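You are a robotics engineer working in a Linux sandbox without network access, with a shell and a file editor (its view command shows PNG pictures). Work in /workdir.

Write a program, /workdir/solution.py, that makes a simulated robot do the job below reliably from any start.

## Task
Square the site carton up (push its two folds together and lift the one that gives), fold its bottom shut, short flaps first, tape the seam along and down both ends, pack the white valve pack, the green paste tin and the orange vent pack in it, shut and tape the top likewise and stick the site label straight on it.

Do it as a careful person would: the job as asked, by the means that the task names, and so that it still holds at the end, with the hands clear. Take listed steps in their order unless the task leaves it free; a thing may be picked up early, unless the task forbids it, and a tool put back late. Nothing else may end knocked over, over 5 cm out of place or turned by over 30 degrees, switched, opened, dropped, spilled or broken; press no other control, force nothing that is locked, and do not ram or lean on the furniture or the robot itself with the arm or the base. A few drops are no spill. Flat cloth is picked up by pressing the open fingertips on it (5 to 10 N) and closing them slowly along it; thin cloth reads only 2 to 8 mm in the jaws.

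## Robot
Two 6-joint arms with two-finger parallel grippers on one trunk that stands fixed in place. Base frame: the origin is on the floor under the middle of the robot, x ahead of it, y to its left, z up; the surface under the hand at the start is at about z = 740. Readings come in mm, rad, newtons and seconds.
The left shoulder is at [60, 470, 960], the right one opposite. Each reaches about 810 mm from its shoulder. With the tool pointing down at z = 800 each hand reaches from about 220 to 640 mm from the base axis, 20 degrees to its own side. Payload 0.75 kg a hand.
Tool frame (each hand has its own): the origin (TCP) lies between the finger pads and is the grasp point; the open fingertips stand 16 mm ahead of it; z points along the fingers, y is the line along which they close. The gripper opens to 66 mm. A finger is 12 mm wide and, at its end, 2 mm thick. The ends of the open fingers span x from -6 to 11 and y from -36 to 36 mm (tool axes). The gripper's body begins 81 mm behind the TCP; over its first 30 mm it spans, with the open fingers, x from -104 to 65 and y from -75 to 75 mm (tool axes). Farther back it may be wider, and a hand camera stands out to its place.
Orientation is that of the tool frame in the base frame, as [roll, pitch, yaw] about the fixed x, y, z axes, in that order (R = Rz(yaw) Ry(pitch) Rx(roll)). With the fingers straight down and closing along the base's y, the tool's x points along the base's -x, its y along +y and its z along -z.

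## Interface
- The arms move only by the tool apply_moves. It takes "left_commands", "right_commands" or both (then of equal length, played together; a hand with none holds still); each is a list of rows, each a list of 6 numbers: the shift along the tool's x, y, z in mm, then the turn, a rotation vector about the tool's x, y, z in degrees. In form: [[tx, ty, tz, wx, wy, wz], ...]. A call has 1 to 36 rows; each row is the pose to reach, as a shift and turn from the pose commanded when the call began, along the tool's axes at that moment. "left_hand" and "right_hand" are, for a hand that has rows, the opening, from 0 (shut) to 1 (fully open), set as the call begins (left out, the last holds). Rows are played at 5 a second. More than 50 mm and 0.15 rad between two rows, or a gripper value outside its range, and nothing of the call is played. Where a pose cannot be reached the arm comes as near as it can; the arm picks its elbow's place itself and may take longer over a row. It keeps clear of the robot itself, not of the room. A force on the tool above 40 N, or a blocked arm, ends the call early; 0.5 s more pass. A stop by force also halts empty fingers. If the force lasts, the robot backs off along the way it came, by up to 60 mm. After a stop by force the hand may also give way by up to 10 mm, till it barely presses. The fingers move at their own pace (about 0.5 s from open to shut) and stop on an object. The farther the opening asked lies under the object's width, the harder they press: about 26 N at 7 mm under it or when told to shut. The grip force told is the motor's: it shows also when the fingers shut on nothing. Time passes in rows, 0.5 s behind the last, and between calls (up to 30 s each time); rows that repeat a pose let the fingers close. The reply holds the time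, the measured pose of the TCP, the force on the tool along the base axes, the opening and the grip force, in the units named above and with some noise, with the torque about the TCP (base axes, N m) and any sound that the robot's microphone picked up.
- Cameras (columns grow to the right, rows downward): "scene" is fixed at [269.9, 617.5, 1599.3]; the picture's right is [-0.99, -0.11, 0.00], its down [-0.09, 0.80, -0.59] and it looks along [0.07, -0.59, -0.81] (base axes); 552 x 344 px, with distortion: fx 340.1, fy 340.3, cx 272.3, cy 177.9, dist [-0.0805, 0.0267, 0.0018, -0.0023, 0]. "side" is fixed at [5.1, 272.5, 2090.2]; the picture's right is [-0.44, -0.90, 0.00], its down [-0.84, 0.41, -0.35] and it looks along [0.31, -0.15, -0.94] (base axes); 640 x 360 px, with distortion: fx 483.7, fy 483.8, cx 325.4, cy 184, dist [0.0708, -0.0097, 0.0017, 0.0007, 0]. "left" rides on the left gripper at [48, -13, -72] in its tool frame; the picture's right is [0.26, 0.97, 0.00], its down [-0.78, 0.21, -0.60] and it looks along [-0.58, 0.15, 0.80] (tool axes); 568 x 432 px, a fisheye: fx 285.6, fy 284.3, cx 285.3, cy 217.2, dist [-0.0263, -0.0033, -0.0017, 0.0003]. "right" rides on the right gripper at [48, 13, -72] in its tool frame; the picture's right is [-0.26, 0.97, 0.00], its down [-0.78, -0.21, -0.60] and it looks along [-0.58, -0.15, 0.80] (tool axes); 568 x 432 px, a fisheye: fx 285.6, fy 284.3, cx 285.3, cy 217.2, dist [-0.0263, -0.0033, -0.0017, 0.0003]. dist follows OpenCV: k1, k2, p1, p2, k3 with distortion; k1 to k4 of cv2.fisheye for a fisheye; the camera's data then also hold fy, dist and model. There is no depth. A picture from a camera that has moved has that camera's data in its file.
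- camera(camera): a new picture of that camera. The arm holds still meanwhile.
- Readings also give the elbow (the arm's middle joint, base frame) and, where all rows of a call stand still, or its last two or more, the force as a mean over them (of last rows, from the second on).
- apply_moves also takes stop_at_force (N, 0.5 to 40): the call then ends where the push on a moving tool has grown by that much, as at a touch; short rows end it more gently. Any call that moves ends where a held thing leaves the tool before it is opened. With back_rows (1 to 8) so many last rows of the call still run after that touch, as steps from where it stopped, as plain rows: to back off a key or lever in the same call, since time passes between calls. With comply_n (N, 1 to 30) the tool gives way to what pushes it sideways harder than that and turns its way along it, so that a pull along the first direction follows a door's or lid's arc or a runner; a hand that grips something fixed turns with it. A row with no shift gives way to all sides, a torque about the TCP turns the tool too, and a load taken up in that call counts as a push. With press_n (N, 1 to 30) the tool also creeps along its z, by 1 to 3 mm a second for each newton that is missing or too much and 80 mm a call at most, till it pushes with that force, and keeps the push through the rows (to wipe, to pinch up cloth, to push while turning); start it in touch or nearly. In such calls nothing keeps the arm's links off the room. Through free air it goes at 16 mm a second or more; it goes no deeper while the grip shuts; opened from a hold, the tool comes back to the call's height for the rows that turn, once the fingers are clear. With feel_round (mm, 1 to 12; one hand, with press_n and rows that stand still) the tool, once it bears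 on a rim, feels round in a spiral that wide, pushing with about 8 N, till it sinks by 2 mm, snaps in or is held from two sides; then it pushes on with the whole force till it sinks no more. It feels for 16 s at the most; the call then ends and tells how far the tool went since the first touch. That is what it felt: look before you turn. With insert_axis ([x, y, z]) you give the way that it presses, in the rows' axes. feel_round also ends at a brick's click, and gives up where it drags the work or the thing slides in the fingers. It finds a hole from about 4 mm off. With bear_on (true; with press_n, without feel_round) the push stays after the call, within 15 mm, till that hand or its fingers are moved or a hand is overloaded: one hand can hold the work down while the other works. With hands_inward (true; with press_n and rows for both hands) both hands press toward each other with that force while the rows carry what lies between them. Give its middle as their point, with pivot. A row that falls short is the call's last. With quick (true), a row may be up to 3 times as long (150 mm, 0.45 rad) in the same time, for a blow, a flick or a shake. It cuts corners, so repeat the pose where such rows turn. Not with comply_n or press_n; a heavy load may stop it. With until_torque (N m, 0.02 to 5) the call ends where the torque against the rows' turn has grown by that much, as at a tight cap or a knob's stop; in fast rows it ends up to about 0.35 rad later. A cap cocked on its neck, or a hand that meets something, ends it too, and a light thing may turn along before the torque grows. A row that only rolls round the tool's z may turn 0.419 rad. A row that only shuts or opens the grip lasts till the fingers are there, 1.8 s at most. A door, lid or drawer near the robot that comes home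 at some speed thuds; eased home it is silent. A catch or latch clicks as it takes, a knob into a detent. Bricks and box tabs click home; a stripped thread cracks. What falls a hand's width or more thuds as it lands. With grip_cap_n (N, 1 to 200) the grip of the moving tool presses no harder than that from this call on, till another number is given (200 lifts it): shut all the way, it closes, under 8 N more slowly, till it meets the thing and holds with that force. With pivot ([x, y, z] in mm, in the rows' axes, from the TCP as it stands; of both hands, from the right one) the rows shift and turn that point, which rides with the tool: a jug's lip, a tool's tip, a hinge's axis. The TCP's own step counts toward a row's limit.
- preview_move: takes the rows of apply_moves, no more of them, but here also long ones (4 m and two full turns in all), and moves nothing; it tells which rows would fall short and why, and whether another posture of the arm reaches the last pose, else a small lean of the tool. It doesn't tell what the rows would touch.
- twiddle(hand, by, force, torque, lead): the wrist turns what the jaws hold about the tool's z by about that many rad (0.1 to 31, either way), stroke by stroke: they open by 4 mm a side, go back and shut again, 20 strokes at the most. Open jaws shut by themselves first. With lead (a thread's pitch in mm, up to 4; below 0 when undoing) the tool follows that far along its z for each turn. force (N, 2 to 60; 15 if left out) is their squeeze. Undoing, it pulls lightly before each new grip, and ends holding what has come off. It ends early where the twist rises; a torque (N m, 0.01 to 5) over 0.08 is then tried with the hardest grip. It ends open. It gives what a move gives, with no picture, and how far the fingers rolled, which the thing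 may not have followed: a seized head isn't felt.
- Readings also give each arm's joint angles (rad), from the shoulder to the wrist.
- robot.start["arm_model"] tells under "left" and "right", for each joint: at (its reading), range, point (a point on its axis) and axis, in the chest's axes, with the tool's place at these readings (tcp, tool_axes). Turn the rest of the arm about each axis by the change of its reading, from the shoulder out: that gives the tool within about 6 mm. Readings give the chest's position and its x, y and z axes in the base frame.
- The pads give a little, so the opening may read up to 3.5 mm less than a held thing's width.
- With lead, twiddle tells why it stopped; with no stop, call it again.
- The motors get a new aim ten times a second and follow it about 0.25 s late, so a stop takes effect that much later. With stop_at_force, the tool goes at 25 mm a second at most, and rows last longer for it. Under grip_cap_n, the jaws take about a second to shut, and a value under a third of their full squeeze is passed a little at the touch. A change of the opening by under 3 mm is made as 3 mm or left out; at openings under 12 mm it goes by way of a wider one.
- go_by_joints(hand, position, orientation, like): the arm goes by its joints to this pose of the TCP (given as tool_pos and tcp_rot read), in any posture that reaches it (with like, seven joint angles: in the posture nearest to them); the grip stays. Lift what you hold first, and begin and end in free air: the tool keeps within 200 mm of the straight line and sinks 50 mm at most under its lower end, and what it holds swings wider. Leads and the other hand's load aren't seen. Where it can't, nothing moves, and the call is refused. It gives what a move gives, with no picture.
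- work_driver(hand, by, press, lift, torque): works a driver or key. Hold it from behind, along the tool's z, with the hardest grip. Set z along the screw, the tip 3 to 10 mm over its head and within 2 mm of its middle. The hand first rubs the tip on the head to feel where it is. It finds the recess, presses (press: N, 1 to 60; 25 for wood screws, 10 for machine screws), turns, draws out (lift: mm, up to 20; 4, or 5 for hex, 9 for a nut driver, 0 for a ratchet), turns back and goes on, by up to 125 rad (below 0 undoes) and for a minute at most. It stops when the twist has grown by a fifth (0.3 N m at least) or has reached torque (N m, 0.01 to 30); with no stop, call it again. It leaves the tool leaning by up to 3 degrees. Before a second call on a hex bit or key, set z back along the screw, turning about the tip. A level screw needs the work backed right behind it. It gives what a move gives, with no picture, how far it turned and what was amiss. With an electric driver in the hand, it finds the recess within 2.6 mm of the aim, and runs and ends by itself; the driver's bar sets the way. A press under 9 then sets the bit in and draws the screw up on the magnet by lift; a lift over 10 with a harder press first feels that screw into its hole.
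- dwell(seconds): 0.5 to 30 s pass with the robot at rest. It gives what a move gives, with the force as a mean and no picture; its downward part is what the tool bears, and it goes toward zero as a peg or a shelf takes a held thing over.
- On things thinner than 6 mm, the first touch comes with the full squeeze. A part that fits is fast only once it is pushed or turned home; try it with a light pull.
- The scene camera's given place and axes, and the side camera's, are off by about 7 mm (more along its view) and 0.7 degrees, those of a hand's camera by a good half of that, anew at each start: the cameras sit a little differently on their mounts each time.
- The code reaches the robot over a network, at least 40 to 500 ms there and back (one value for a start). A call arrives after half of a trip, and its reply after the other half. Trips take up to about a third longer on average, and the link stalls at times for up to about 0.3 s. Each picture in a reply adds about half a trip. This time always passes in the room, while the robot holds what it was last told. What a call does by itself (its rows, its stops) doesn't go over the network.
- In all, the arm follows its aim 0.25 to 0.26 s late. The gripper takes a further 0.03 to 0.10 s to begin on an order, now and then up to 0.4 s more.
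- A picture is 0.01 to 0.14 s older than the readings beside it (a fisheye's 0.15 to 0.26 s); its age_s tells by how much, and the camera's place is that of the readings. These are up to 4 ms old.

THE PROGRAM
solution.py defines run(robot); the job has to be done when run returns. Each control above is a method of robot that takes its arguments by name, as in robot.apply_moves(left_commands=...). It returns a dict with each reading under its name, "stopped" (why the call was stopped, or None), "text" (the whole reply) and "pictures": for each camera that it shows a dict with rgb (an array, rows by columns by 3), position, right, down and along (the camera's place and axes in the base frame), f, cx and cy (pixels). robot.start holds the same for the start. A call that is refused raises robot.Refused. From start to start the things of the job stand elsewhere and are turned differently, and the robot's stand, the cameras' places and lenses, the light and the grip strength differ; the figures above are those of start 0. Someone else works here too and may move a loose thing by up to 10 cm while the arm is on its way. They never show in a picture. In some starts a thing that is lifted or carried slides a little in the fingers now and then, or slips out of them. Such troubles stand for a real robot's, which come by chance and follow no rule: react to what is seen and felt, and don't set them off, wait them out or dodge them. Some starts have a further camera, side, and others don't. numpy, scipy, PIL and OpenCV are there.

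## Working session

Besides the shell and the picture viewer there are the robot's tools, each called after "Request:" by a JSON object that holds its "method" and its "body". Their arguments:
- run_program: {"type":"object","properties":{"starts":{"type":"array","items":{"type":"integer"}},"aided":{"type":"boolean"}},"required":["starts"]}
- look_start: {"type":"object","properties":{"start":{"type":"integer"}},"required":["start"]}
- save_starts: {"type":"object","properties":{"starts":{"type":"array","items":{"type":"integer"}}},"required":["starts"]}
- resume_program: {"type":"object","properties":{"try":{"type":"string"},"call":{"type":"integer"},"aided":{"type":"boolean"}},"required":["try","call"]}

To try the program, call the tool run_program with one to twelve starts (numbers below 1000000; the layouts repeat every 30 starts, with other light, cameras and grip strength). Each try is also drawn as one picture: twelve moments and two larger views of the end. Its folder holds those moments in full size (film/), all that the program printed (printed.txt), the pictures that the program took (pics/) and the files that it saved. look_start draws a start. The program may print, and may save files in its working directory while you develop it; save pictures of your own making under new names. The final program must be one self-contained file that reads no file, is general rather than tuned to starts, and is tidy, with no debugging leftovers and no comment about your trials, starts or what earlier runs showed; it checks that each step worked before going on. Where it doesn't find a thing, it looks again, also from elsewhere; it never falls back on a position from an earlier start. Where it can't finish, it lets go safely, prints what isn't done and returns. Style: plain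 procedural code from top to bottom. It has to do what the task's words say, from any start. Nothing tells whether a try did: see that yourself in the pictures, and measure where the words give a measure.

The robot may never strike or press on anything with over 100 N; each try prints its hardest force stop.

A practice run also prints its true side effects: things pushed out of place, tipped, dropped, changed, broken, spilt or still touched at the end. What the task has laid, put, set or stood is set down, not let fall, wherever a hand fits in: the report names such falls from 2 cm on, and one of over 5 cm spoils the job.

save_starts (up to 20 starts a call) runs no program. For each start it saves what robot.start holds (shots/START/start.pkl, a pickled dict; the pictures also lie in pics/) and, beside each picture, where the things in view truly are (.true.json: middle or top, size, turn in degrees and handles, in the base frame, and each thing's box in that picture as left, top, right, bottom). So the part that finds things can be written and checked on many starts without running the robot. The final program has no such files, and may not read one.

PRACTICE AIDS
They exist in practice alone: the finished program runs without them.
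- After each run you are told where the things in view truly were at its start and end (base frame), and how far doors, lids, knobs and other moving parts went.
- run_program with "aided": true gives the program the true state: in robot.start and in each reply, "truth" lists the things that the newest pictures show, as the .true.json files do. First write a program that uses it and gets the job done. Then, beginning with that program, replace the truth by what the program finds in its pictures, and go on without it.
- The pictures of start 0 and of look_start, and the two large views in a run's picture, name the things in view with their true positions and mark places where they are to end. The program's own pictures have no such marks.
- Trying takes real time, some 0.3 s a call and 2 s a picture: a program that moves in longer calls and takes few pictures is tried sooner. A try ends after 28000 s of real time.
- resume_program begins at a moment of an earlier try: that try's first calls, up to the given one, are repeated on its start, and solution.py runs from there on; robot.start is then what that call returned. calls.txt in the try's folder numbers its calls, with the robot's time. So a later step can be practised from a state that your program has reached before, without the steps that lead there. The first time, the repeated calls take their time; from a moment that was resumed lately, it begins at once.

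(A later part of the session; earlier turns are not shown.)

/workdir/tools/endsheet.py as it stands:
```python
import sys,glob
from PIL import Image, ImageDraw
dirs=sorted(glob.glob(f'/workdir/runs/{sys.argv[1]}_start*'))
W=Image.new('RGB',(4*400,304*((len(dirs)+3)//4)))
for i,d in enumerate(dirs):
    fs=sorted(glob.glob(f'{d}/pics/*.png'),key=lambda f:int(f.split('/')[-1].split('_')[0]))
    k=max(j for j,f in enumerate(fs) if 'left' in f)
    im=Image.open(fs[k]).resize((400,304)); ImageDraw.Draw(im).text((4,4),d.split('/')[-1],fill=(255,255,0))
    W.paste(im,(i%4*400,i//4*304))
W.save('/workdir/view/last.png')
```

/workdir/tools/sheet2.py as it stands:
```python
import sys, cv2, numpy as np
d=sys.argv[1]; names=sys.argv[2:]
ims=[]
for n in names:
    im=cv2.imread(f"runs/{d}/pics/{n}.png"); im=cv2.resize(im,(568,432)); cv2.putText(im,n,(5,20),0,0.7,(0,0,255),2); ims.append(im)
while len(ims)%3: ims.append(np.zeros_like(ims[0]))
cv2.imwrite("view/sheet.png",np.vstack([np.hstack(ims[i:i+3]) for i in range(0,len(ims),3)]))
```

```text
truly, at the start (base frame, mm): white valve pack middle [437.0, 188.0, 759.0], turned 77.0 degrees; site carton inside top [492.0, -154.0, 818.0], turned -95.0 degrees; green paste tin middle [501.0, 67.0, 758.0], turned -51.0 degrees; orange vent pack middle [617.0, 264.0, 756.0], turned -139.0 degrees; site label middle [630.0, 100.0, 815.0], turned -90.0 degrees; site carton left bottom flap middle [455.0, -115.0, 748.0], turned to 0.0 degrees (shut 90.0, open 0.0); site carton front bottom flap middle [448.0, -150.0, 742.0], turned to 0.0 degrees (shut 90.0, open 0.0); site carton back bottom flap middle [436.0, -299.0, 751.0], turned to 0.0 degrees (shut 90.0, open 0.0); site carton left wall middle [540.0, -122.0, 748.0], turned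 to 2.0 degrees (shut 90.0, open 0.0); site carton back wall middle [525.0, -307.0, 751.0], turned to 178.0 degrees (shut 90.0, open 0.0); site carton left top flap middle [624.0, -129.0, 748.0], turned to 0.0 degrees (shut 90.0, open 0.0); site carton front top flap middle [625.0, -165.0, 742.0], turned to 0.0 degrees (shut 90.0, open 0.0); site carton back top flap middle [613.0, -314.0, 751.0], turned to 0.0 degrees (shut 90.0, open 0.0)
truly, at the end (base frame, mm): site carton middle [515.0, -89.0, 792.0], turned -36.0 degrees; white valve pack middle [427.0, -102.0, 766.0], turned 57.0 degrees; site carton inside top [471.0, -151.0, 748.0], turned -36.0 degrees; green paste tin middle [544.0, -165.0, 765.0], turned -83.0 degrees; orange vent pack middle [483.0, -133.0, 759.0], turned -125.0 degrees; site label middle [489.0, -122.0, 845.0], turned -125.0 degrees; blue tape gun middle [521.0, -533.0, 769.0], turned 9.0 degrees; site carton back top flap middle [448.0, -182.0, 843.0], turned to 90.2 degrees (shut 90.0, open 0.0); site carton back wall middle [425.0, -213.0, 792.0], turned to 89.9 degrees (shut 90.0, open 0.0)
truly, parts that move: site carton left bottom flap turns from 90 (shut) to 0 (open) degrees: 0 at the start, 0 to 138.7 on the way, 89.7 at the end; site carton front bottom flap turns from 90 (shut) to 0 (open) degrees: 0 at the start, -7.2 to 90.3 on the way, 90 at the end; site carton back bottom flap turns from 90 (shut) to 0 (open) degrees: 0 at the start, -2.4 to 90.3 on the way, 90 at the end; site carton left wall turns from 90 (shut) to 0 (open) degrees: 2 at the start, 2 to 135 on the way, 90.1 at the end; site carton back wall turns from 90 (shut) to 0 (open) degrees: 178 at the start, 45 to 178 on the way, 89.9 at the end; site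 carton left top flap turns from 90 (shut) to 0 (open) degrees: 0 at the start, 0 to 125.7 on the way, 90 at the end; site carton front top flap turns from 90 (shut) to 0 (open) degrees: 0 at the start, -0.8 to 90.3 on the way, 90.3 at the end; site carton back top flap turns from 90 (shut) to 0 (open) degrees: 0 at the start, -2.2 to 90.3 on the way, 90.2 at the end
Mishap: stopped in row 7 (right hand): the force on the tool passed its limit at 40 N (the readings are from after the stop); the commanded pose is now the measured one
Tape: 227 mm along the seam, and down the ends 50 mm and 50 mm
Tape: 227 mm along the seam, and down the ends 50 mm and 50 mm
Label: 0.7 degrees askew
The carton is packed, taped and labelled.

start 189: the program ran to its end; ended at 2090 s after 929 calls; force stops 0; side effects: none; picture: runs/128_start189/film.png
truly, at the start (base frame, mm): site carton middle [504.0, -208.0, 742.0], turned -74.0 degrees; white valve pack middle [384.0, 36.0, 759.0], turned -36.0 degrees; site carton inside top [461.0, -220.0, 818.0], turned -74.0 degrees; green paste tin middle [350.0, 196.0, 758.0], turned 153.0 degrees; orange vent pack middle [520.0, 145.0, 756.0], turned -163.0 degrees; site label middle [580.0, 0.0, 815.0], turned -90.0 degrees; site carton front bottom flap middle [419.0, -233.0, 742.0], turned to 0.0 degrees (shut 90.0, open 0.0); site carton back bottom flap middle [461.0, -377.0, 751.0], turned to 0.0 degrees (shut 90.0, open 0.0); site carton left bottom flap middle [413.0, -198.0, 748.0], turned to 0.0 degrees (shut 90.0, open 0.0); site carton back wall middle [547.0, -351.0, 751.0], turned to 178.0 degrees (shut 90.0, open 0.0); site carton left wall middle [494.0, -174.0, 748.0], turned to 2.0 degrees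 (shut 90.0, open 0.0); site carton right bottom flap middle [475.0, -409.0, 744.0], turned to -0.0 degrees (shut 90.0, open 0.0); site carton right wall middle [557.0, -385.0, 744.0], turned to 2.0 degrees (shut 90.0, open 0.0); site carton front top flap middle [589.0, -182.0, 742.0], turned to 0.0 degrees (shut 90.0, open 0.0); site carton left top flap middle [576.0, -150.0, 748.0], turned to 0.0 degrees (shut 90.0, open 0.0); site carton back top flap middle [632.0, -326.0, 751.0], turned to 0.0 degrees (shut 90.0, open 0.0)
truly, at the end (base frame, mm): site carton middle [479.0, -101.0, 792.0], turned -34.0 degrees; white valve pack middle [389.0, -120.0, 766.0], turned -123.0 degrees; site carton inside top [435.0, -164.0, 748.0], turned -34.0 degrees; green paste tin middle [512.0, -177.0, 765.0], turned 146.0 degrees; orange vent pack middle [451.0, -142.0, 759.0], turned -125.0 degrees; site label middle [455.0, -135.0, 845.0], turned -123.0 degrees; blue tape gun middle [500.0, -560.0, 769.0], turned 16.0 degrees; site carton back top flap middle [413.0, -196.0, 843.0], turned to 90.1 degrees (shut 90.0, open 0.0); site carton back wall middle [391.0, -227.0, 792.0], turned to 89.8 degrees (shut 90.0, open 0.0); site carton right top flap middle [496.0, -206.0, 839.0], turned to 90.0 degrees (shut 90.0, open 0.0)
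truly, parts that move: site carton front bottom flap turns from 90 (shut) to 0 (open) degrees: 0 at the start, -6.2 to 90.3 on the way, 90 at the end; site carton back bottom flap turns from 90 (shut) to 0 (open) degrees: 0 at the start, -0.7 to 90.3 on the way, 90 at the end; site carton left bottom flap turns from 90 (shut) to 0 (open) degrees: 0 at the start, 0 to 138 on the way, 89.7 at the end; site carton back wall turns from 90 (shut) to 0 (open) degrees: 178 at the start, 45 to 178 on the way, 89.8 at the end; site carton left wall turns from 90 (shut) to 0 (open) degrees: 2 at the start, 2 to 135 on the way, 90.2 at the end; site carton right bottom flap turns from 90 (shut) to 0 (open) degrees: -0 at the start, -0 to 132.7 on the way, 89.7 at the end; site carton right wall turns from 90 (shut) to 0 (open) degrees: 2 at the start, 2 to 135 on the way, 90.2 at the end; site carton front top flap turns from 90 (shut) to 0 (open) degrees: 0 at the start, -0.3 to 90.3 on the way, 90.3 at the end
Mishap: stopped in row 13 (right hand): the held thing left the tool; the commanded pose is now the measured one
Mishap: something is in the right hand's way
Tape: 227 mm along the seam, and down the ends 50 mm and 50 mm
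Tape: 227 mm along the seam, and down the ends 50 mm and 50 mm
Label: 1.3 degrees askew
The carton is packed, taped and labelled.

start 190: the program ran to its end; ended at 1789 s after 858 calls; force stops 0; side effects: none; picture: runs/128_start190/film.png
truly, at the start (base frame, mm): site carton middle [465.0, -25.0, 742.0], turned -90.0 degrees; white valve pack middle [434.0, 189.0, 759.0], turned 125.0 degrees; site carton inside top [420.0, -25.0, 818.0], turned -90.0 degrees; green paste tin middle [552.0, 355.0, 758.0], turned 177.0 degrees; orange vent pack middle [342.0, 299.0, 756.0], turned 30.0 degrees; site label middle [580.0, 200.0, 815.0], turned -90.0 degrees; site carton left bottom flap middle [380.0, 10.0, 748.0], turned to 0.0 degrees (shut 90.0, open 0.0); site carton front bottom flap middle [376.0, -25.0, 742.0], turned to 0.0 degrees (shut 90.0, open 0.0); site carton back bottom flap middle [376.0, -175.0, 751.0], turned to 0.0 degrees (shut 90.0, open 0.0); label feeder middle [606.0, 200.0, 777.0], turned -90.0 degrees; site carton left wall middle [465.0, 10.0, 748.0], turned to 2.0 degrees (shut 90.0, open 0.0); site carton right bottom flap middle [380.0, -210.0, 744.0], turned to -0.0 degrees (shut 90.0, open 0.0); site carton back wall middle [465.0, -175.0, 751.0], turned to 178.0 degrees (shut 90.0, open 0.0); site carton left top flap middle [550.0, 10.0, 748.0], turned to 0.0 degrees (shut 90.0, open 0.0); site carton right wall middle [465.0, -210.0, 744.0], turned to 2.0 degrees (shut 90.0, open 0.0); site carton front top flap middle [554.0, -25.0, 742.0], turned to 0.0 degrees (shut 90.0, open 0.0)
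truly, at the end (base frame, mm): site carton middle [473.0, -96.0, 792.0], turned -41.0 degrees; white valve pack middle [383.0, -101.0, 766.0], turned 50.0 degrees; site carton inside top [423.0, -154.0, 748.0], turned -41.0 degrees; green paste tin middle [496.0, -172.0, 765.0], turned 173.0 degrees; orange vent pack middle [438.0, -135.0, 759.0], turned 48.0 degrees; site label middle [441.0, -131.0, 845.0], turned -132.0 degrees; blue tape gun middle [469.0, -431.0, 769.0], turned 10.0 degrees; site carton back top flap middle [396.0, -182.0, 843.0], turned to 90.2 degrees (shut 90.0, open 0.0); site carton right top flap middle [477.0, -202.0, 839.0], turned to 90.0 degrees (shut 90.0, open 0.0); site carton back wall middle [370.0, -210.0, 792.0], turned to 89.4 degrees (shut 90.0, open 0.0)
truly, parts that move: site carton left bottom flap turns from 90 (shut) to 0 (open) degrees: 0 at the start, 0 to 137.9 on the way, 89.7 at the end; site carton front bottom flap turns from 90 (shut) to 0 (open) degrees: 0 at the start, -4.3 to 90.3 on the way, 90 at the end; site carton back bottom flap turns from 90 (shut) to 0 (open) degrees: 0 at the start, -0.9 to 90.3 on the way, 90 at the end; site carton left wall turns from 90 (shut) to 0 (open) degrees: 2 at the start, 2 to 135 on the way, 90.6 at the end; site carton right bottom flap turns from 90 (shut) to 0 (open) degrees: -0 at the start, -0.2 to 135.9 on the way, 89.7 at the end; site carton back wall turns from 90 (shut) to 0 (open) degrees: 178 at the start, 45 to 178 on the way, 89.4 at the end; site carton left top flap turns from 90 (shut) to 0 (open) degrees: 0 at the start, 0 to 127 on the way, 90 at the end; site carton right wall turns from 90 (shut) to 0 (open) degrees: 2 at the start, 2 to 135 on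 the way, 90.6 at the end
Tape: 227 mm along the seam, and down the ends 50 mm and 50 mm
Tape: 227 mm along the seam, and down the ends 50 mm and 50 mm
Label: 0.1 degrees askew
The carton is packed, taped and labelled.

start 191: the program ran to its end; ended at 1928 s after 951 calls; force stops 0; side effects: none; picture: runs/128_start191/film.png
truly, at the start (base frame, mm): site carton middle [305.0, -123.0, 742.0], turned -92.0 degrees; white valve pack middle [342.0, 182.0, 759.0], turned -178.0 degrees; site carton inside top [261.0, -121.0, 818.0], turned -92.0 degrees; green paste tin middle [393.0, 345.0, 758.0], turned -134.0 degrees; orange vent pack middle [323.0, 102.0, 756.0], turned 90.0 degrees; site label middle [495.0, 132.0, 815.0], turned -72.0 degrees; site carton left wall middle [307.0, -88.0, 748.0], turned to 2.0 degrees (shut 90.0, open 0.0); site carton left bottom flap middle [222.0, -85.0, 748.0], turned to 0.0 degrees (shut 90.0, open 0.0); site carton front bottom flap middle [217.0, -119.0, 742.0], turned to 0.0 degrees (shut 90.0, open 0.0); site carton left top flap middle [392.0, -91.0, 748.0], turned to 0.0 degrees (shut 90.0, open 0.0); site carton front top flap middle [394.0, -127.0, 742.0], turned to 0.0 degrees (shut 90.0, open 0.0); site carton back wall middle [299.0, -273.0, 751.0], turned to 178.0 degrees (shut 90.0, open 0.0); site carton back bottom flap middle [210.0, -269.0, 751.0], turned to 0.0 degrees (shut 90.0, open 0.0); site carton back top flap middle [388.0, -276.0, 751.0], turned to 0.0 degrees (shut 90.0, open 0.0); label feeder middle [519.0, 140.0, 777.0], turned -72.0 degrees
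truly, at the end (base frame, mm): site carton middle [468.0, -96.0, 792.0], turned -42.0 degrees; white valve pack middle [378.0, -103.0, 766.0], turned -132.0 degrees; site carton inside top [417.0, -153.0, 748.0], turned -42.0 degrees; green paste tin middle [487.0, -177.0, 765.0], turned 138.0 degrees; orange vent pack middle [436.0, -135.0, 759.0], turned 47.0 degrees; site label middle [438.0, -129.0, 845.0], turned -132.0 degrees; blue tape gun middle [406.0, -494.0, 769.0], turned 35.0 degrees; site carton back top flap middle [391.0, -181.0, 843.0], turned to 90.1 degrees (shut 90.0, open 0.0); site carton right top flap middle [472.0, -202.0, 839.0], turned to 89.9 degrees (shut 90.0, open 0.0); site carton back wall middle [365.0, -210.0, 792.0], turned to 89.8 degrees (shut 90.0, open 0.0)
truly, parts that move: site carton left wall turns from 90 (shut) to 0 (open) degrees: 2 at the start, 2 to 135 on the way, 90.2 at the end; site carton left bottom flap turns from 90 (shut) to 0 (open) degrees: 0 at the start, 0 to 134.8 on the way, 89.7 at the end; site carton front bottom flap turns from 90 (shut) to 0 (open) degrees: 0 at the start, -4.2 to 90.3 on the way, 90 at the end; site carton left top flap turns from 90 (shut) to 0 (open) degrees: 0 at the start, 0 to 126 on the way, 89.9 at the end; site carton front top flap turns from 90 (shut) to 0 (open) degrees: 0 at the start, -0.2 to 90.3 on the way, 90.3 at the end; site carton back wall turns from 90 (shut) to 0 (open) degrees: 178 at the start, 45 to 178 on the way, 89.8 at the end; site carton back bottom flap turns from 90 (shut) to 0 (open) degrees: 0 at the start, -0.9 to 90.3 on the way, 90 at the end; site carton back top flap turns from 90 (shut) to 0 (open) degrees: 0 at the start, -2.1 to 90.3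 on the way, 90.1 at the end
Tape: 227 mm along the seam, and down the ends 50 mm and 50 mm
Mishap: the vent pack was not caught squarely
Mishap: stopped in row 5 (right hand): the held thing left the tool; the commanded pose is now the measured one
Tape: 227 mm along the seam, and down the ends 50 mm and 50 mm
Label: 0.4 degrees askew
The carton is packed, taped and labelled.

start 192: the program ran to its end; ended at 1925 s after 863 calls; force stops 0; side effects: none; picture: runs/128_start192/film.png
truly, at the start (base frame, mm): site carton middle [474.0, -157.0, 742.0], turned -65.0 degrees; white valve pack middle [567.0, 278.0, 759.0], turned -44.0 degrees; site carton inside top [433.0, -175.0, 818.0], turned -65.0 degrees; green paste tin middle [476.0, 76.0, 758.0], turned -139.0 degrees; orange vent pack middle [399.0, 293.0, 756.0], turned -46.0 degrees; site label middle [595.0, 100.0, 815.0], turned -110.0 degrees; site carton left bottom flap middle [382.0, -160.0, 748.0], turned to 0.0 degrees (shut 90.0, open 0.0); site carton front bottom flap middle [393.0, -194.0, 742.0], turned to 0.0 degrees (shut 90.0, open 0.0); site carton left wall middle [459.0, -125.0, 748.0], turned to 2.0 degrees (shut 90.0, open 0.0); site carton back bottom flap middle [455.0, -330.0, 751.0], turned to 0.0 degrees (shut 90.0, open 0.0); site carton back wall middle [536.0, -293.0, 751.0], turned to 178.0 degrees (shut 90.0, open 0.0); site carton left top flap middle [536.0, -89.0, 748.0], turned to 0.0 degrees (shut 90.0, open 0.0); site carton front top flap middle [554.0, -119.0, 742.0], turned to 0.0 degrees (shut 90.0, open 0.0); site carton back top flap middle [617.0, -256.0, 751.0], turned to 0.0 degrees (shut 90.0, open 0.0); blue tape gun middle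 [529.0, -492.0, 769.0], turned 1.0 degrees
truly, at the end (base frame, mm): site carton middle [472.0, -102.0, 792.0], turned -42.0 degrees; white valve pack middle [380.0, -106.0, 766.0], turned -129.0 degrees; site carton inside top [421.0, -159.0, 748.0], turned -42.0 degrees; green paste tin middle [488.0, -179.0, 765.0], turned -131.0 degrees; orange vent pack middle [436.0, -139.0, 759.0], turned -132.0 degrees; site label middle [443.0, -132.0, 845.0], turned -132.0 degrees; blue tape gun middle [529.0, -492.0, 769.0], turned 1.0 degrees; site carton back top flap middle [393.0, -186.0, 843.0], turned to 90.1 degrees (shut 90.0, open 0.0); site carton right top flap middle [475.0, -207.0, 839.0], turned to 90.0 degrees (shut 90.0, open 0.0); site carton back wall middle [367.0, -214.0, 792.0], turned to 89.1 degrees (shut 90.0, open 0.0)
truly, parts that move: site carton left bottom flap turns from 90 (shut) to 0 (open) degrees: 0 at the start, 0 to 139.7 on the way, 89.7 at the end; site carton front bottom flap turns from 90 (shut) to 0 (open) degrees: 0 at the start, -7.2 to 90.3 on the way, 90 at the end; site carton left wall turns from 90 (shut) to 0 (open) degrees: 2 at the start, 2 to 134.8 on the way, 90.9 at the end; site carton back bottom flap turns from 90 (shut) to 0 (open) degrees: 0 at the start, -0.5 to 90.3 on the way, 90 at the end; site carton back wall turns from 90 (shut) to 0 (open) degrees: 178 at the start, 45.2 to 178 on the way, 89.1 at the end; site carton left top flap turns from 90 (shut) to 0 (open) degrees: 0 at the start, 0 to 128.5 on the way, 90 at the end; site carton front top flap turns from 90 (shut) to 0 (open) degrees: 0 at the start, -0.4 to 90.3 on the way, 90.3 at the end; site carton back top flap turns from 90 (shut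) to 0 (open) degrees: 0 at the start, -1.7 to 90.3 on the way, 90.1 at the end
Tape: 227 mm along the seam, and down the ends 50 mm and 50 mm
Mishap: the valve pack is no longer where it was
Tape: 227 mm along the seam, and down the ends 50 mm and 50 mm
Label: 0.3 degrees askew
The carton is packed, taped and labelled.

start 193: the program ran to its end; ended at 1855 s after 881 calls; force stops 0; side effects: none; picture: runs/128_start193/film.png
truly, at the start (base frame, mm): site carton middle [500.0, -203.0, 742.0], turned -62.0 degrees; white valve pack middle [391.0, -10.0, 759.0], turned -180.0 degrees; site carton inside top [460.0, -224.0, 818.0], turned -62.0 degrees; green paste tin middle [395.0, 219.0, 758.0], turned 18.0 degrees; orange vent pack middle [404.0, 119.0, 756.0], turned -120.0 degrees; site label middle [505.0, 40.0, 815.0], turned -104.0 degrees; site carton front bottom flap middle [421.0, -244.0, 742.0], turned to 0.0 degrees (shut 90.0, open 0.0); site carton left bottom flap middle [408.0, -212.0, 748.0], turned to 0.0 degrees (shut 90.0, open 0.0); site carton back bottom flap middle [491.0, -377.0, 751.0], turned to 0.0 degrees (shut 90.0, open 0.0); label feeder middle [530.0, 34.0, 777.0], turned -104.0 degrees; site carton left wall middle [483.0, -172.0, 748.0], turned to 2.0 degrees (shut 90.0, open 0.0); site carton back wall middle [570.0, -335.0, 751.0], turned to 178.0 degrees (shut 90.0, open 0.0); site carton left top flap middle [558.0, -132.0, 748.0], turned to 0.0 degrees (shut 90.0, open 0.0); site carton front top flap middle [578.0, -161.0, 742.0], turned to 0.0 degrees (shut 90.0, open 0.0); site carton back top flap middle [648.0, -294.0, 751.0], turned to 0.0 degrees (shut 90.0, open 0.0); blue tape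 gun middle [573.0, -595.0, 769.0], turned 33.0 degrees
truly, at the end (base frame, mm): site carton middle [476.0, -107.0, 792.0], turned -42.0 degrees; white valve pack middle [385.0, -112.0, 766.0], turned -130.0 degrees; site carton inside top [424.0, -163.0, 748.0], turned -42.0 degrees; green paste tin middle [497.0, -185.0, 765.0], turned 41.0 degrees; orange vent pack middle [442.0, -142.0, 759.0], turned -132.0 degrees; site label middle [442.0, -138.0, 845.0], turned -133.0 degrees; blue tape gun middle [575.0, -596.0, 769.0], turned 32.0 degrees; site carton back top flap middle [397.0, -191.0, 843.0], turned to 90.2 degrees (shut 90.0, open 0.0); site carton right top flap middle [478.0, -212.0, 839.0], turned to 90.0 degrees (shut 90.0, open 0.0); site carton back wall middle [371.0, -219.0, 792.0], turned to 89.5 degrees (shut 90.0, open 0.0)
truly, parts that move: site carton front bottom flap turns from 90 (shut) to 0 (open) degrees: 0 at the start, -5.4 to 90.3 on the way, 90 at the end; site carton left bottom flap turns from 90 (shut) to 0 (open) degrees: 0 at the start, -0.8 to 137 on the way, 89.7 at the end; site carton back bottom flap turns from 90 (shut) to 0 (open) degrees: 0 at the start, -0.1 to 90.3 on the way, 90 at the end; site carton left wall turns from 90 (shut) to 0 (open) degrees: 2 at the start, 2 to 135 on the way, 90.5 at the end; site carton back wall turns from 90 (shut) to 0 (open) degrees: 178 at the start, 45 to 178 on the way, 89.5 at the end; site carton left top flap turns from 90 (shut) to 0 (open) degrees: 0 at the start, 0 to 126.7 on the way, 90 at the end; site carton front top flap turns from 90 (shut) to 0 (open) degrees: 0 at the start, -0.6 to 90.3 on the way, 90.3 at the end; site carton back top flap turns from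 90 (shut) to 0 (open) degrees: 0 at the start, -1.4 to 90.3 on the way, 90.2 at the end
Tape: 227 mm along the seam, and down the ends 50 mm and 50 mm
Mishap: the vent pack is no longer where it was
Tape: 227 mm along the seam, and down the ends 50 mm and 50 mm
Label: -1.2 degrees askew
The carton is packed, taped and labelled.

start 194: the program ran to its end; ended at 1796 s after 855 calls; force stops 0; side effects: none; picture: runs/128_start194/film.png
truly, at the start (base frame, mm): site carton middle [454.0, -65.0, 742.0], turned -72.0 degrees; white valve pack middle [351.0, 137.0, 759.0], turned -166.0 degrees; site carton inside top [412.0, -78.0, 818.0], turned -72.0 degrees; green paste tin middle [653.0, 141.0, 758.0], turned -158.0 degrees; orange vent pack middle [382.0, 225.0, 756.0], turned -168.0 degrees; site label middle [515.0, 144.0, 815.0], turned -89.0 degrees; site carton left bottom flap middle [363.0, -57.0, 748.0], turned to 0.0 degrees (shut 90.0, open 0.0); site carton front bottom flap middle [370.0, -92.0, 742.0], turned to 0.0 degrees (shut 90.0, open 0.0); site carton left wall middle [444.0, -31.0, 748.0], turned to 2.0 degrees (shut 90.0, open 0.0); label feeder middle [541.0, 144.0, 777.0], turned -89.0 degrees; site carton back bottom flap middle [416.0, -235.0, 751.0], turned to 0.0 degrees (shut 90.0, open 0.0); site carton left top flap middle [524.0, -5.0, 748.0], turned to 0.0 degrees (shut 90.0, open 0.0); site carton back wall middle [501.0, -207.0, 751.0], turned to 178.0 degrees (shut 90.0, open 0.0); site carton front top flap middle [539.0, -37.0, 742.0], turned to 0.0 degrees (shut 90.0, open 0.0); site carton back top flap middle [585.0, -180.0, 751.0], turned to 0.0 degrees (shut 90.0, open 0.0)
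truly, at the end (base frame, mm): site carton middle [462.0, -101.0, 792.0], turned -42.0 degrees; white valve pack middle [372.0, -107.0, 766.0], turned -130.0 degrees; green paste tin middle [488.0, -178.0, 765.0], turned -136.0 degrees; orange vent pack middle [428.0, -140.0, 759.0], turned -130.0 degrees; site label middle [432.0, -133.0, 845.0], turned -131.0 degrees; blue tape gun middle [502.0, -496.0, 769.0], turned -15.0 degrees; site carton back top flap middle [385.0, -187.0, 843.0], turned to 90.1 degrees (shut 90.0, open 0.0); site carton right top flap middle [466.0, -207.0, 839.0], turned to 90.0 degrees (shut 90.0, open 0.0); site carton back wall middle [360.0, -215.0, 792.0], turned to 89.8 degrees (shut 90.0, open 0.0)
truly, parts that move: site carton left bottom flap turns from 90 (shut) to 0 (open) degrees: 0 at the start, 0 to 136.6 on the way, 89.7 at the end; site carton front bottom flap turns from 90 (shut) to 0 (open) degrees: 0 at the start, -6.6 to 90.3 on the way, 90 at the end; site carton left wall turns from 90 (shut) to 0 (open) degrees: 2 at the start, 2 to 135 on the way, 90.2 at the end; site carton back bottom flap turns from 90 (shut) to 0 (open) degrees: 0 at the start, -0.8 to 90.3 on the way, 90 at the end; site carton left top flap turns from 90 (shut) to 0 (open) degrees: 0 at the start, 0 to 125 on the way, 90 at the end; site carton back wall turns from 90 (shut) to 0 (open) degrees: 178 at the start, 45 to 178 on the way, 89.8 at the end; site carton front top flap turns from 90 (shut) to 0 (open) degrees: 0 at the start, -0.9 to 90.3 on the way, 90.3 at the end; site carton back top flap turns from 90 (shut) to 0 (open) degrees: 0 at the start, -2 to 90.3 on the way, 90.1 at the end
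Tape: 227 mm along the seam, and down the ends 50 mm and 50 mm
Tape: 227 mm along the seam, and down the ends 50 mm and 50 mm
Label: 0.3 degrees askew
The carton is packed, taped and labelled.

start 195: the program ran to its end; ended at 2196 s after 969 calls; force stops 0; side effects: none; picture: runs/128_start195/film.png
truly, at the start (base frame, mm): site carton middle [480.0, -35.0, 742.0], turned -77.0 degrees; white valve pack middle [320.0, 238.0, 759.0], turned -82.0 degrees; site carton inside top [436.0, -46.0, 818.0], turned -77.0 degrees; green paste tin middle [463.0, 207.0, 758.0], turned -78.0 degrees; orange vent pack middle [469.0, 373.0, 756.0], turned -125.0 degrees; site label middle [567.0, 234.0, 815.0], turned -106.0 degrees; site carton left bottom flap middle [389.0, -21.0, 748.0], turned to 0.0 degrees (shut 90.0, open 0.0); site carton front bottom flap middle [393.0, -56.0, 742.0], turned to 0.0 degrees (shut 90.0, open 0.0); site carton left wall middle [472.0, -1.0, 748.0], turned to 2.0 degrees (shut 90.0, open 0.0); site carton back bottom flap middle [428.0, -202.0, 751.0], turned to 0.0 degrees (shut 90.0, open 0.0); site carton back wall middle [514.0, -181.0, 751.0], turned to 178.0 degrees (shut 90.0, open 0.0); site carton left top flap middle [554.0, 19.0, 748.0], turned to 0.0 degrees (shut 90.0, open 0.0); site carton front top flap middle [566.0, -15.0, 742.0], turned to 0.0 degrees (shut 90.0, open 0.0); label feeder middle [592.0, 227.0, 777.0], turned -106.0 degrees; site carton back top flap middle [601.0, -161.0, 751.0], turned to 0.0 degrees (shut 90.0, open 0.0)
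truly, at the end (base frame, mm): site carton middle [472.0, -101.0, 792.0], turned -41.0 degrees; white valve pack middle [379.0, -105.0, 766.0], turned 49.0 degrees; site carton inside top [421.0, -159.0, 748.0], turned -41.0 degrees; green paste tin middle [493.0, -179.0, 765.0], turned -85.0 degrees; orange vent pack middle [435.0, -140.0, 759.0], turned -130.0 degrees; site label middle [440.0, -134.0, 845.0], turned -132.0 degrees; blue tape gun middle [457.0, -474.0, 769.0], turned -10.0 degrees; site carton back top flap middle [393.0, -186.0, 843.0], turned to 90.1 degrees (shut 90.0, open 0.0); site carton right top flap middle [476.0, -206.0, 839.0], turned to 89.9 degrees (shut 90.0, open 0.0); site carton back wall middle [368.0, -214.0, 792.0], turned to 88.9 degrees (shut 90.0, open 0.0)
truly, parts that move: site carton left bottom flap turns from 90 (shut) to 0 (open) degrees: 0 at the start, 0 to 136.8 on the way, 89.7 at the end; site carton front bottom flap turns from 90 (shut) to 0 (open) degrees: 0 at the start, -6.3 to 90.3 on the way, 90 at the end; site carton left wall turns from 90 (shut) to 0 (open) degrees: 2 at the start, 2 to 131.9 on the way, 91.1 at the end; site carton back bottom flap turns from 90 (shut) to 0 (open) degrees: 0 at the start, -0.4 to 90.3 on the way, 90 at the end; site carton back wall turns from 90 (shut) to 0 (open) degrees: 178 at the start, 48.1 to 178 on the way, 88.9 at the end; site carton left top flap turns from 90 (shut) to 0 (open) degrees: 0 at the start, 0 to 128.2 on the way, 89.9 at the end; site carton front top flap turns from 90 (shut) to 0 (open) degrees: 0 at the start, -1.4 to 90.3 on the way, 90.3 at the end; site carton back top flap turns from 90 (shut) to 0 (open) degrees: 0 at the start, -2.1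 to 90.3 on the way, 90.1 at the end
Tape: 227 mm along the seam, and down the ends 50 mm and 50 mm
Mishap: stopped in row 8 (left hand): the held thing left the tool; the commanded pose is now the measured one
Tape: 227 mm along the seam, and down the ends 50 mm and 50 mm
Label: -0.4 degrees askew
The carton is packed, taped and labelled.

start 213: the program ran to its end; ended at 1866 s after 896 calls; force stops 0; side effects: none; picture: runs/128_start213/film.png
truly, at the start (base frame, mm): site carton middle [415.0, 25.0, 742.0], turned -90.0 degrees; white valve pack middle [358.0, 182.0, 759.0], turned 168.0 degrees; site carton inside top [370.0, 25.0, 818.0], turned -90.0 degrees; green paste tin middle [583.0, 135.0, 758.0], turned -13.0 degrees; orange vent pack middle [320.0, 335.0, 756.0], turned 154.0 degrees; site label middle [530.0, 250.0, 815.0], turned -90.0 degrees; label feeder middle [556.0, 250.0, 777.0], turned -90.0 degrees; site carton left bottom flap middle [330.0, 60.0, 748.0], turned to 0.0 degrees (shut 90.0, open 0.0); site carton front bottom flap middle [326.0, 25.0, 742.0], turned to 0.0 degrees (shut 90.0, open 0.0); site carton back bottom flap middle [326.0, -125.0, 751.0], turned to 0.0 degrees (shut 90.0, open 0.0); site carton left wall middle [415.0, 60.0, 748.0], turned to 2.0 degrees (shut 90.0, open 0.0); site carton right bottom flap middle [330.0, -160.0, 744.0], turned to -0.0 degrees (shut 90.0, open 0.0); site carton back wall middle [415.0, -125.0, 751.0], turned to 178.0 degrees (shut 90.0, open 0.0); site carton right wall middle [415.0, -160.0, 744.0], turned to 2.0 degrees (shut 90.0, open 0.0); site carton left top flap middle [500.0, 60.0, 748.0], turned to 0.0 degrees (shut 90.0, open 0.0);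 site carton front top flap middle [504.0, 25.0, 742.0], turned to 0.0 degrees (shut 90.0, open 0.0)
truly, at the end (base frame, mm): site carton middle [462.0, -96.0, 792.0], turned -43.0 degrees; white valve pack middle [371.0, -99.0, 766.0], turned 52.0 degrees; site carton inside top [410.0, -152.0, 748.0], turned -43.0 degrees; green paste tin middle [479.0, -172.0, 765.0], turned -33.0 degrees; orange vent pack middle [426.0, -133.0, 759.0], turned 47.0 degrees; site label middle [429.0, -129.0, 845.0], turned -133.0 degrees; blue tape gun middle [421.0, -383.0, 769.0], turned 22.0 degrees; site carton right top flap middle [464.0, -201.0, 839.0], turned to 90.0 degrees (shut 90.0, open 0.0); site carton back top flap middle [382.0, -179.0, 843.0], turned to 90.1 degrees (shut 90.0, open 0.0); site carton back wall middle [357.0, -207.0, 792.0], turned to 89.3 degrees (shut 90.0, open 0.0)
truly, parts that move: site carton left bottom flap turns from 90 (shut) to 0 (open) degrees: 0 at the start, 0 to 139.9 on the way, 89.7 at the end; site carton front bottom flap turns from 90 (shut) to 0 (open) degrees: 0 at the start, -5.2 to 90.3 on the way, 90 at the end; site carton back bottom flap turns from 90 (shut) to 0 (open) degrees: 0 at the start, -0.3 to 90.3 on the way, 90 at the end; site carton left wall turns from 90 (shut) to 0 (open) degrees: 2 at the start, 2 to 135 on the way, 90.7 at the end; site carton right bottom flap turns from 90 (shut) to 0 (open) degrees: -0 at the start, -0 to 136.9 on the way, 89.7 at the end; site carton back wall turns from 90 (shut) to 0 (open) degrees: 178 at the start, 45 to 178 on the way, 89.3 at the end; site carton right wall turns from 90 (shut) to 0 (open) degrees: 2 at the start, 2 to 135 on the way, 90.7 at the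 end; site carton left top flap turns from 90 (shut) to 0 (open) degrees: 0 at the start, 0 to 127.5 on the way, 90 at the end
Mishap: the paste tin is no longer where it was
Tape: 227 mm along the seam, and down the ends 50 mm and 50 mm
Tape: 227 mm along the seam, and down the ends 50 mm and 50 mm
Label: 0.3 degrees askew
The carton is packed, taped and labelled.
```

```bash
cd /workdir; P=$(ls runs/128_start185/pics | grep png | sort -n | sed 's/.png//' | tail -85); echo $P; python3 tools/sheet2.py 128_start185 $(echo $P | tr ' ' '\n' | tail -6)
```

```text
491_left 494_right 498_left 501_right 513_left 517_right 520_left 523_right 527_left 530_right 540_left 543_right 546_left 549_right 552_left 556_right 566_left 569_right 572_left 575_right 578_left 581_right 584_left 588_right 593_left 606_left 610_right 614_right 623_right 628_right 635_right 638_left 641_right 644_left 647_right 651_left 665_left 669_right 673_right 689_right 692_left 695_right 698_left 701_right 705_left 717_left 720_right 724_right 740_right 743_left 746_right 749_left 752_right 755_left 758_right 769_left 772_right 775_left 778_right 781_left 784_right 794_left 797_right 801_left 804_right 807_left 810_right 821_left 824_right 827_left 830_right 834_left 837_right 848_left 851_right 854_left 857_right 860_left 863_right 875_left 878_right 881_left 884_right 887_left 890_right
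```

View /workdir/view/sheet.png

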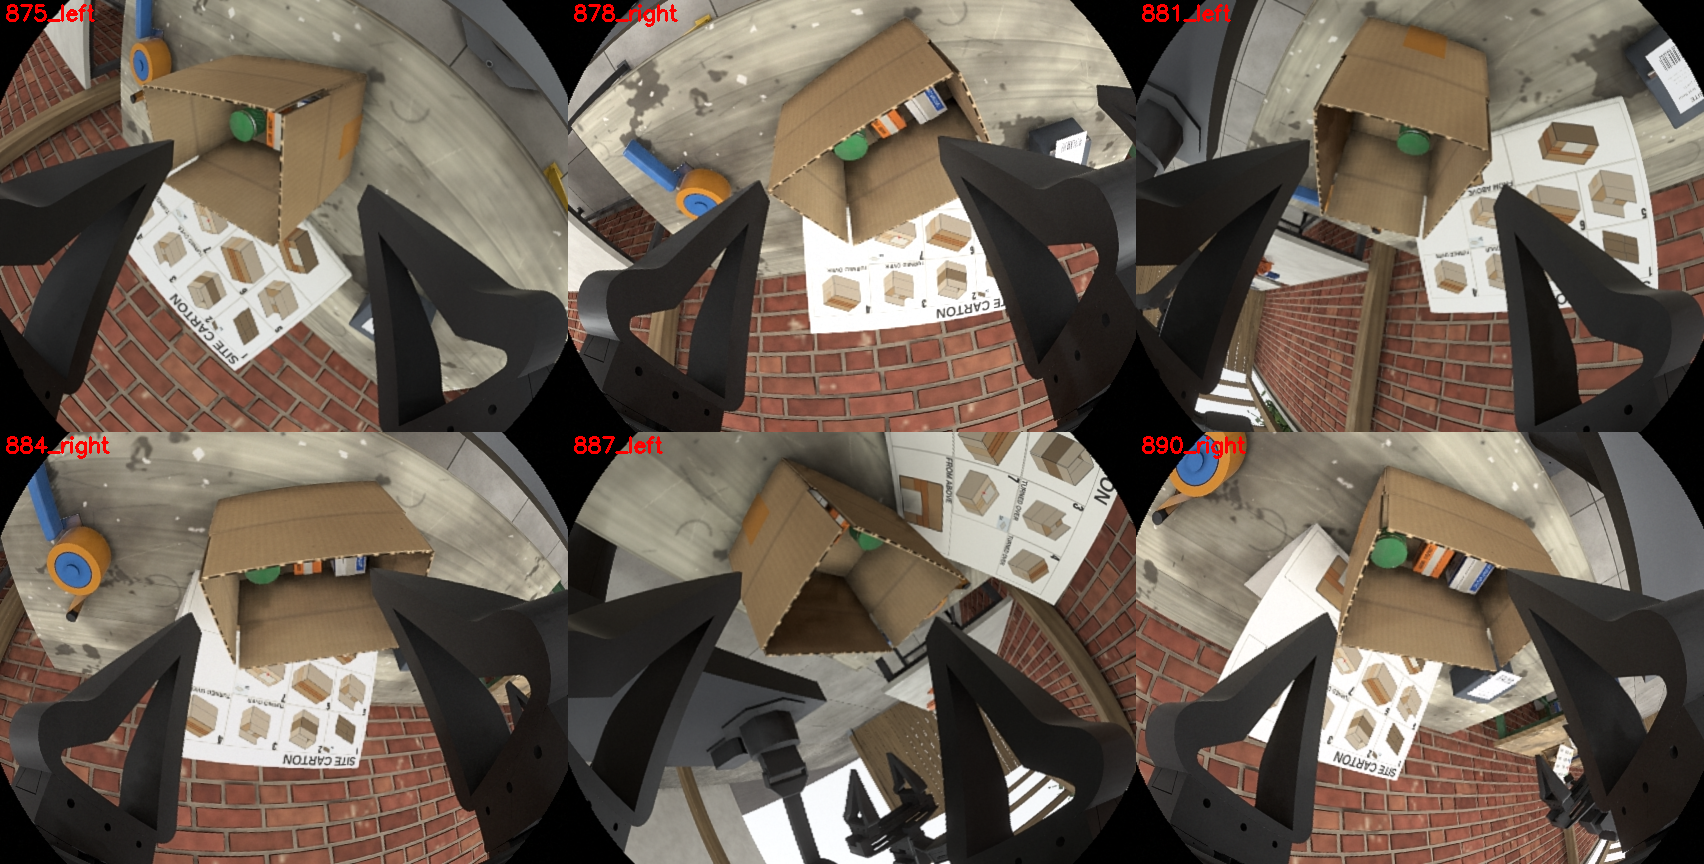

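Request:
{"method": "save_starts", "body": {"starts": [185]}}

```text
shots/185: start.pkl, pics/000_scene.true.json, pics/000_right.true.json, pics/000_left.true.json, pics/000_side.true.json
```

```bash
cd /workdir && ls && python3 tools/endsheet.py 128 && cat src/h_look.py && ls -d tries/* 2>/dev/null | tail -15
```

```text
__pycache__
data
dev.py
old
pics
runs
shots
solution.py
src
start0
state
tools
view


# ---------------------------------------------------------------- looking again

def aimed(hand, target, way, roll):
    """The tool pose whose camera sees a point past the fingers, at the end of a way from it."""
    rotation = axes(way, x=-Z) @ turn(roll * Z) @ turn(17 * Y)
    return pose(target - way - rotation @ S["mount"][hand][:3, 3], rotation)


def first_sight(hand, poses):
    """A list with one picture, from the first of some poses that has room; an empty one if none has."""
    beside = arm_balls(other(hand), S["aim"][other(hand)])
    rating, (T,) = choose(lambda T: margin(hand, [T], (), 66, beside), ((T,) for T in poses), 35)
    if rating < 10:
        return []
    travel(hand, T, width=66)
    return [look(hand)]


def peer(hand, target, away=380.0, bearing=0.0):
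    """Look at a point from some way off; the bearing counts from the arm's own."""
    heading = bearing + np.degrees(np.arctan2(*(target - SHOULDER[hand][:3, 3])[1::-1]))
    options = product((0, 60, 130), (0, 20, -20, 40, -40), (55, 45, 65, 35), (0, 50, -50))
    return first_sight(hand, (aimed(hand, target, (away + farther) * turn((heading + aside) * Z) @ turn(slope * Y) @ X, roll)
                              for farther, aside, slope, roll in options))


def see(name, hands=(L, R)):
    """Find a thing anew, near where it last was: first from close by, then from farther off and from other sides."""
    for away, bearing in ((300, 0), (420, 35), (480, -35)):
        target = at(S["at"][name], 30 * Z)
        views = [view for hand in hands for view in peer(hand, target, away + 100 * (name == "flat carton"), bearing)]
        if views and find(name, views, S["at"][name], 150 if away < 450 else 300):
            return S["at"][name]
    raise Trouble(f"the {name} was not found again")


def search(name):
    """Look for a thing that has fallen: round the place where it fell, and then all along the bench."""
    fell = S["at"][name]
    for target in [fell[:3, 3]] + [np.array([S["edge"] + 190, y, BENCH]) for y in
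                                   sorted(range(-650, 500, 280), key=lambda y: abs(y - fell[1, 3]))]:
        hands = [hand for hand in SIDE if abs(target[1] - SHOULDER[hand][1, 3]) < 750]
        views = [view for hand in hands for bearing in (-25, 25) for view in peer(hand, target, 450, bearing)]
        if views and find(name, views, pose(target), 260):
            views += [view for hand in hands for view in peer(hand, at(S["at"][name], 30 * Z), 320)]
            if find(name, views, S["at"][name], 80):
                return S["at"][name]
    raise Trouble(f"the {name} has fallen and was not found again")


def still_there(name, hand):
    """Whether a last look from close by shows a thing where it was seen; small differences are taken over."""
    T = S["at"][name]
    numbers, share, _ = fit(lambda p: shape(name, placed(*p)), [*T[:2, 3], yaw_of(T)],
                            [5, 5, 0.01 if is_round(name) else 3], [look(hand)], [name], 8, 8)
    if share < 0.35 or np.hypot(*(numbers[:2] - T[:2, 3])) > 12:
        return False
    note(name, placed(*numbers))
    return True


def note_carton(box):
    S["carton"], S["room"]["carton"] = box, as_blocks(carton_parts(box))
    return box


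def fit_carton(box, views, play_mm=15.0, flaps=(10, 10, 10, 10)):
    """Fit the carton to some pictures, where it may have moved by some mm and its upper flaps by some degrees."""
    K = shifted(box["K"], (BENCH - min(T[2, 3] - np.abs(T[2, :3]) @ half for T, _, half, _ in carton_parts(box))) * Z)
    flaps = np.where(box["upper"] == 90, 0, flaps)

    def varied(p):
        shear = box["shear"] + p[4]
        sink = 75 * (cosd(shear) - cosd(box["shear"])) * (K[2, 2] < 0.5)
        return carton(shifted(turned(K, K[:3, 3], p[3] * Z), p[:3] + sink * Z),
                      box["upper"] + p[5:9] * (flaps > 0), box["lower"] + p[9:], shear)

    loose = np.where(box["lower"] < 60, 6.0, 0.01)
    spread = [play_mm, play_mm, 1.0, play_mm / 2, 8.0 if loose.min() > 1 else 0.01, *np.maximum(flaps, 1e-6), *loose]
    numbers, share, _ = fit(lambda p: carton_parts(varied(p)), np.zeros(13), spread, views, CARTON, play_mm)
    return varied(numbers), share


def swing_flaps(box, views):
    """The carton with each upper flap at the angle, out of all, at which the pictures show its rims best.

    Its side rims count less than its tip, as those of the neighbouring flaps can pass for them."""
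    def evidence(side, angle):
        parts = carton_parts(dict(box, upper=np.where(np.arange(4) == side, angle, box["upper"])))
        rims = [rim_profiles(parts, view, things, 3, 10, 3 * side + 1) for view in views]
        return sum((rim["score"].max(1) - np.where(rim["free"], 0.3, 0.15))
                   @ np.where(rim["local"][:, 2] > FLAP / 2 - 1, 1, 0.4) for rim in rims if rim)

    box, things = dict(box, upper=box["upper"].copy()), room(("bench", "stand", *CARTON))
    for side in (BACK, FRONT, FAR, NEAR):
        score, angle = max((evidence(side, angle), angle) for angle in range(-30, 88, 3))
        if score > evidence(side, box["upper"][side]) + 2:
            box["upper"][side] = angle
    return box


def sweep_for_carton(box, views):
    """Fits of the carton that start from the likeliest places around where it last was."""
    K, lies = box["K"], box["K"][2, 2] < 0.5
    size = (LENGTH, 2 * STILTS) if lies else (LENGTH, WIDTH)
    top = WIDTH * np.array([-sind(box["shear"]), 0, cosd(box["shear"])]) if lies else (K[2, 3] - BENCH + 50) * Z
    slices = [((*size, 1), "card", share * top - top[0] / 2 * X, 4) for share in (0, 0.5, 1)]
    places = spot(slices, views, K[:3, 3], np.full(2, 170), list(yaw_of(K) + np.arange(-48, 49, 8)))
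    return [fit_carton(dict(box, K=pose([x, y, K[2, 3]], turn((yaw - yaw_of(K)) * Z) @ K[:3, :3])), views, 30)
            for _, (x, y, yaw) in places]


def best_fit(fits):
    return max(fits, key=lambda found: found[1])


def see_carton(box, moving=(L, R), play_mm=15.0, flaps=(10, 10, 10, 10), others=()):
    """Look at the carton, which should be about as given, or else like one of some others.

    The hands that are not moving look from where they are; after several mishaps, the others begin from another side."""
    note_carton(box)
    for bearing in np.roll((0, 30, -30), -(S["mishaps"] // 2)):
        views = [view for hand in SIDE for view in (peer(hand, box["K"][:3, 3], 400, bearing * SIDE[hand])
                                                    if hand in moving else [look(hand)])]
        seen, share = best_fit(fit_carton(guess, views, play_mm, flaps) for guess in (box, *others))
        for guess in (box, *others):
            if share < 0.78:
                tries = [(seen, share), fit_carton(guess, views, 35, flaps)]
                if len(moving) == 2:
                    tries += sweep_for_carton(guess, views)
                seen, share = fit_carton(best_fit(tries)[0], views, 10, flaps)
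        if seen["K"][2, 2] > 0.5 and max(seen["upper"][[BACK, FRONT]]) < 40:
            seen, share = best_fit([(seen, share - 0.01), fit_carton(swing_flaps(seen, views), views, 10, flaps)])
        if share > 0.62:
            return note_carton(seen)
    raise Trouble("the carton does not look as it should")
```

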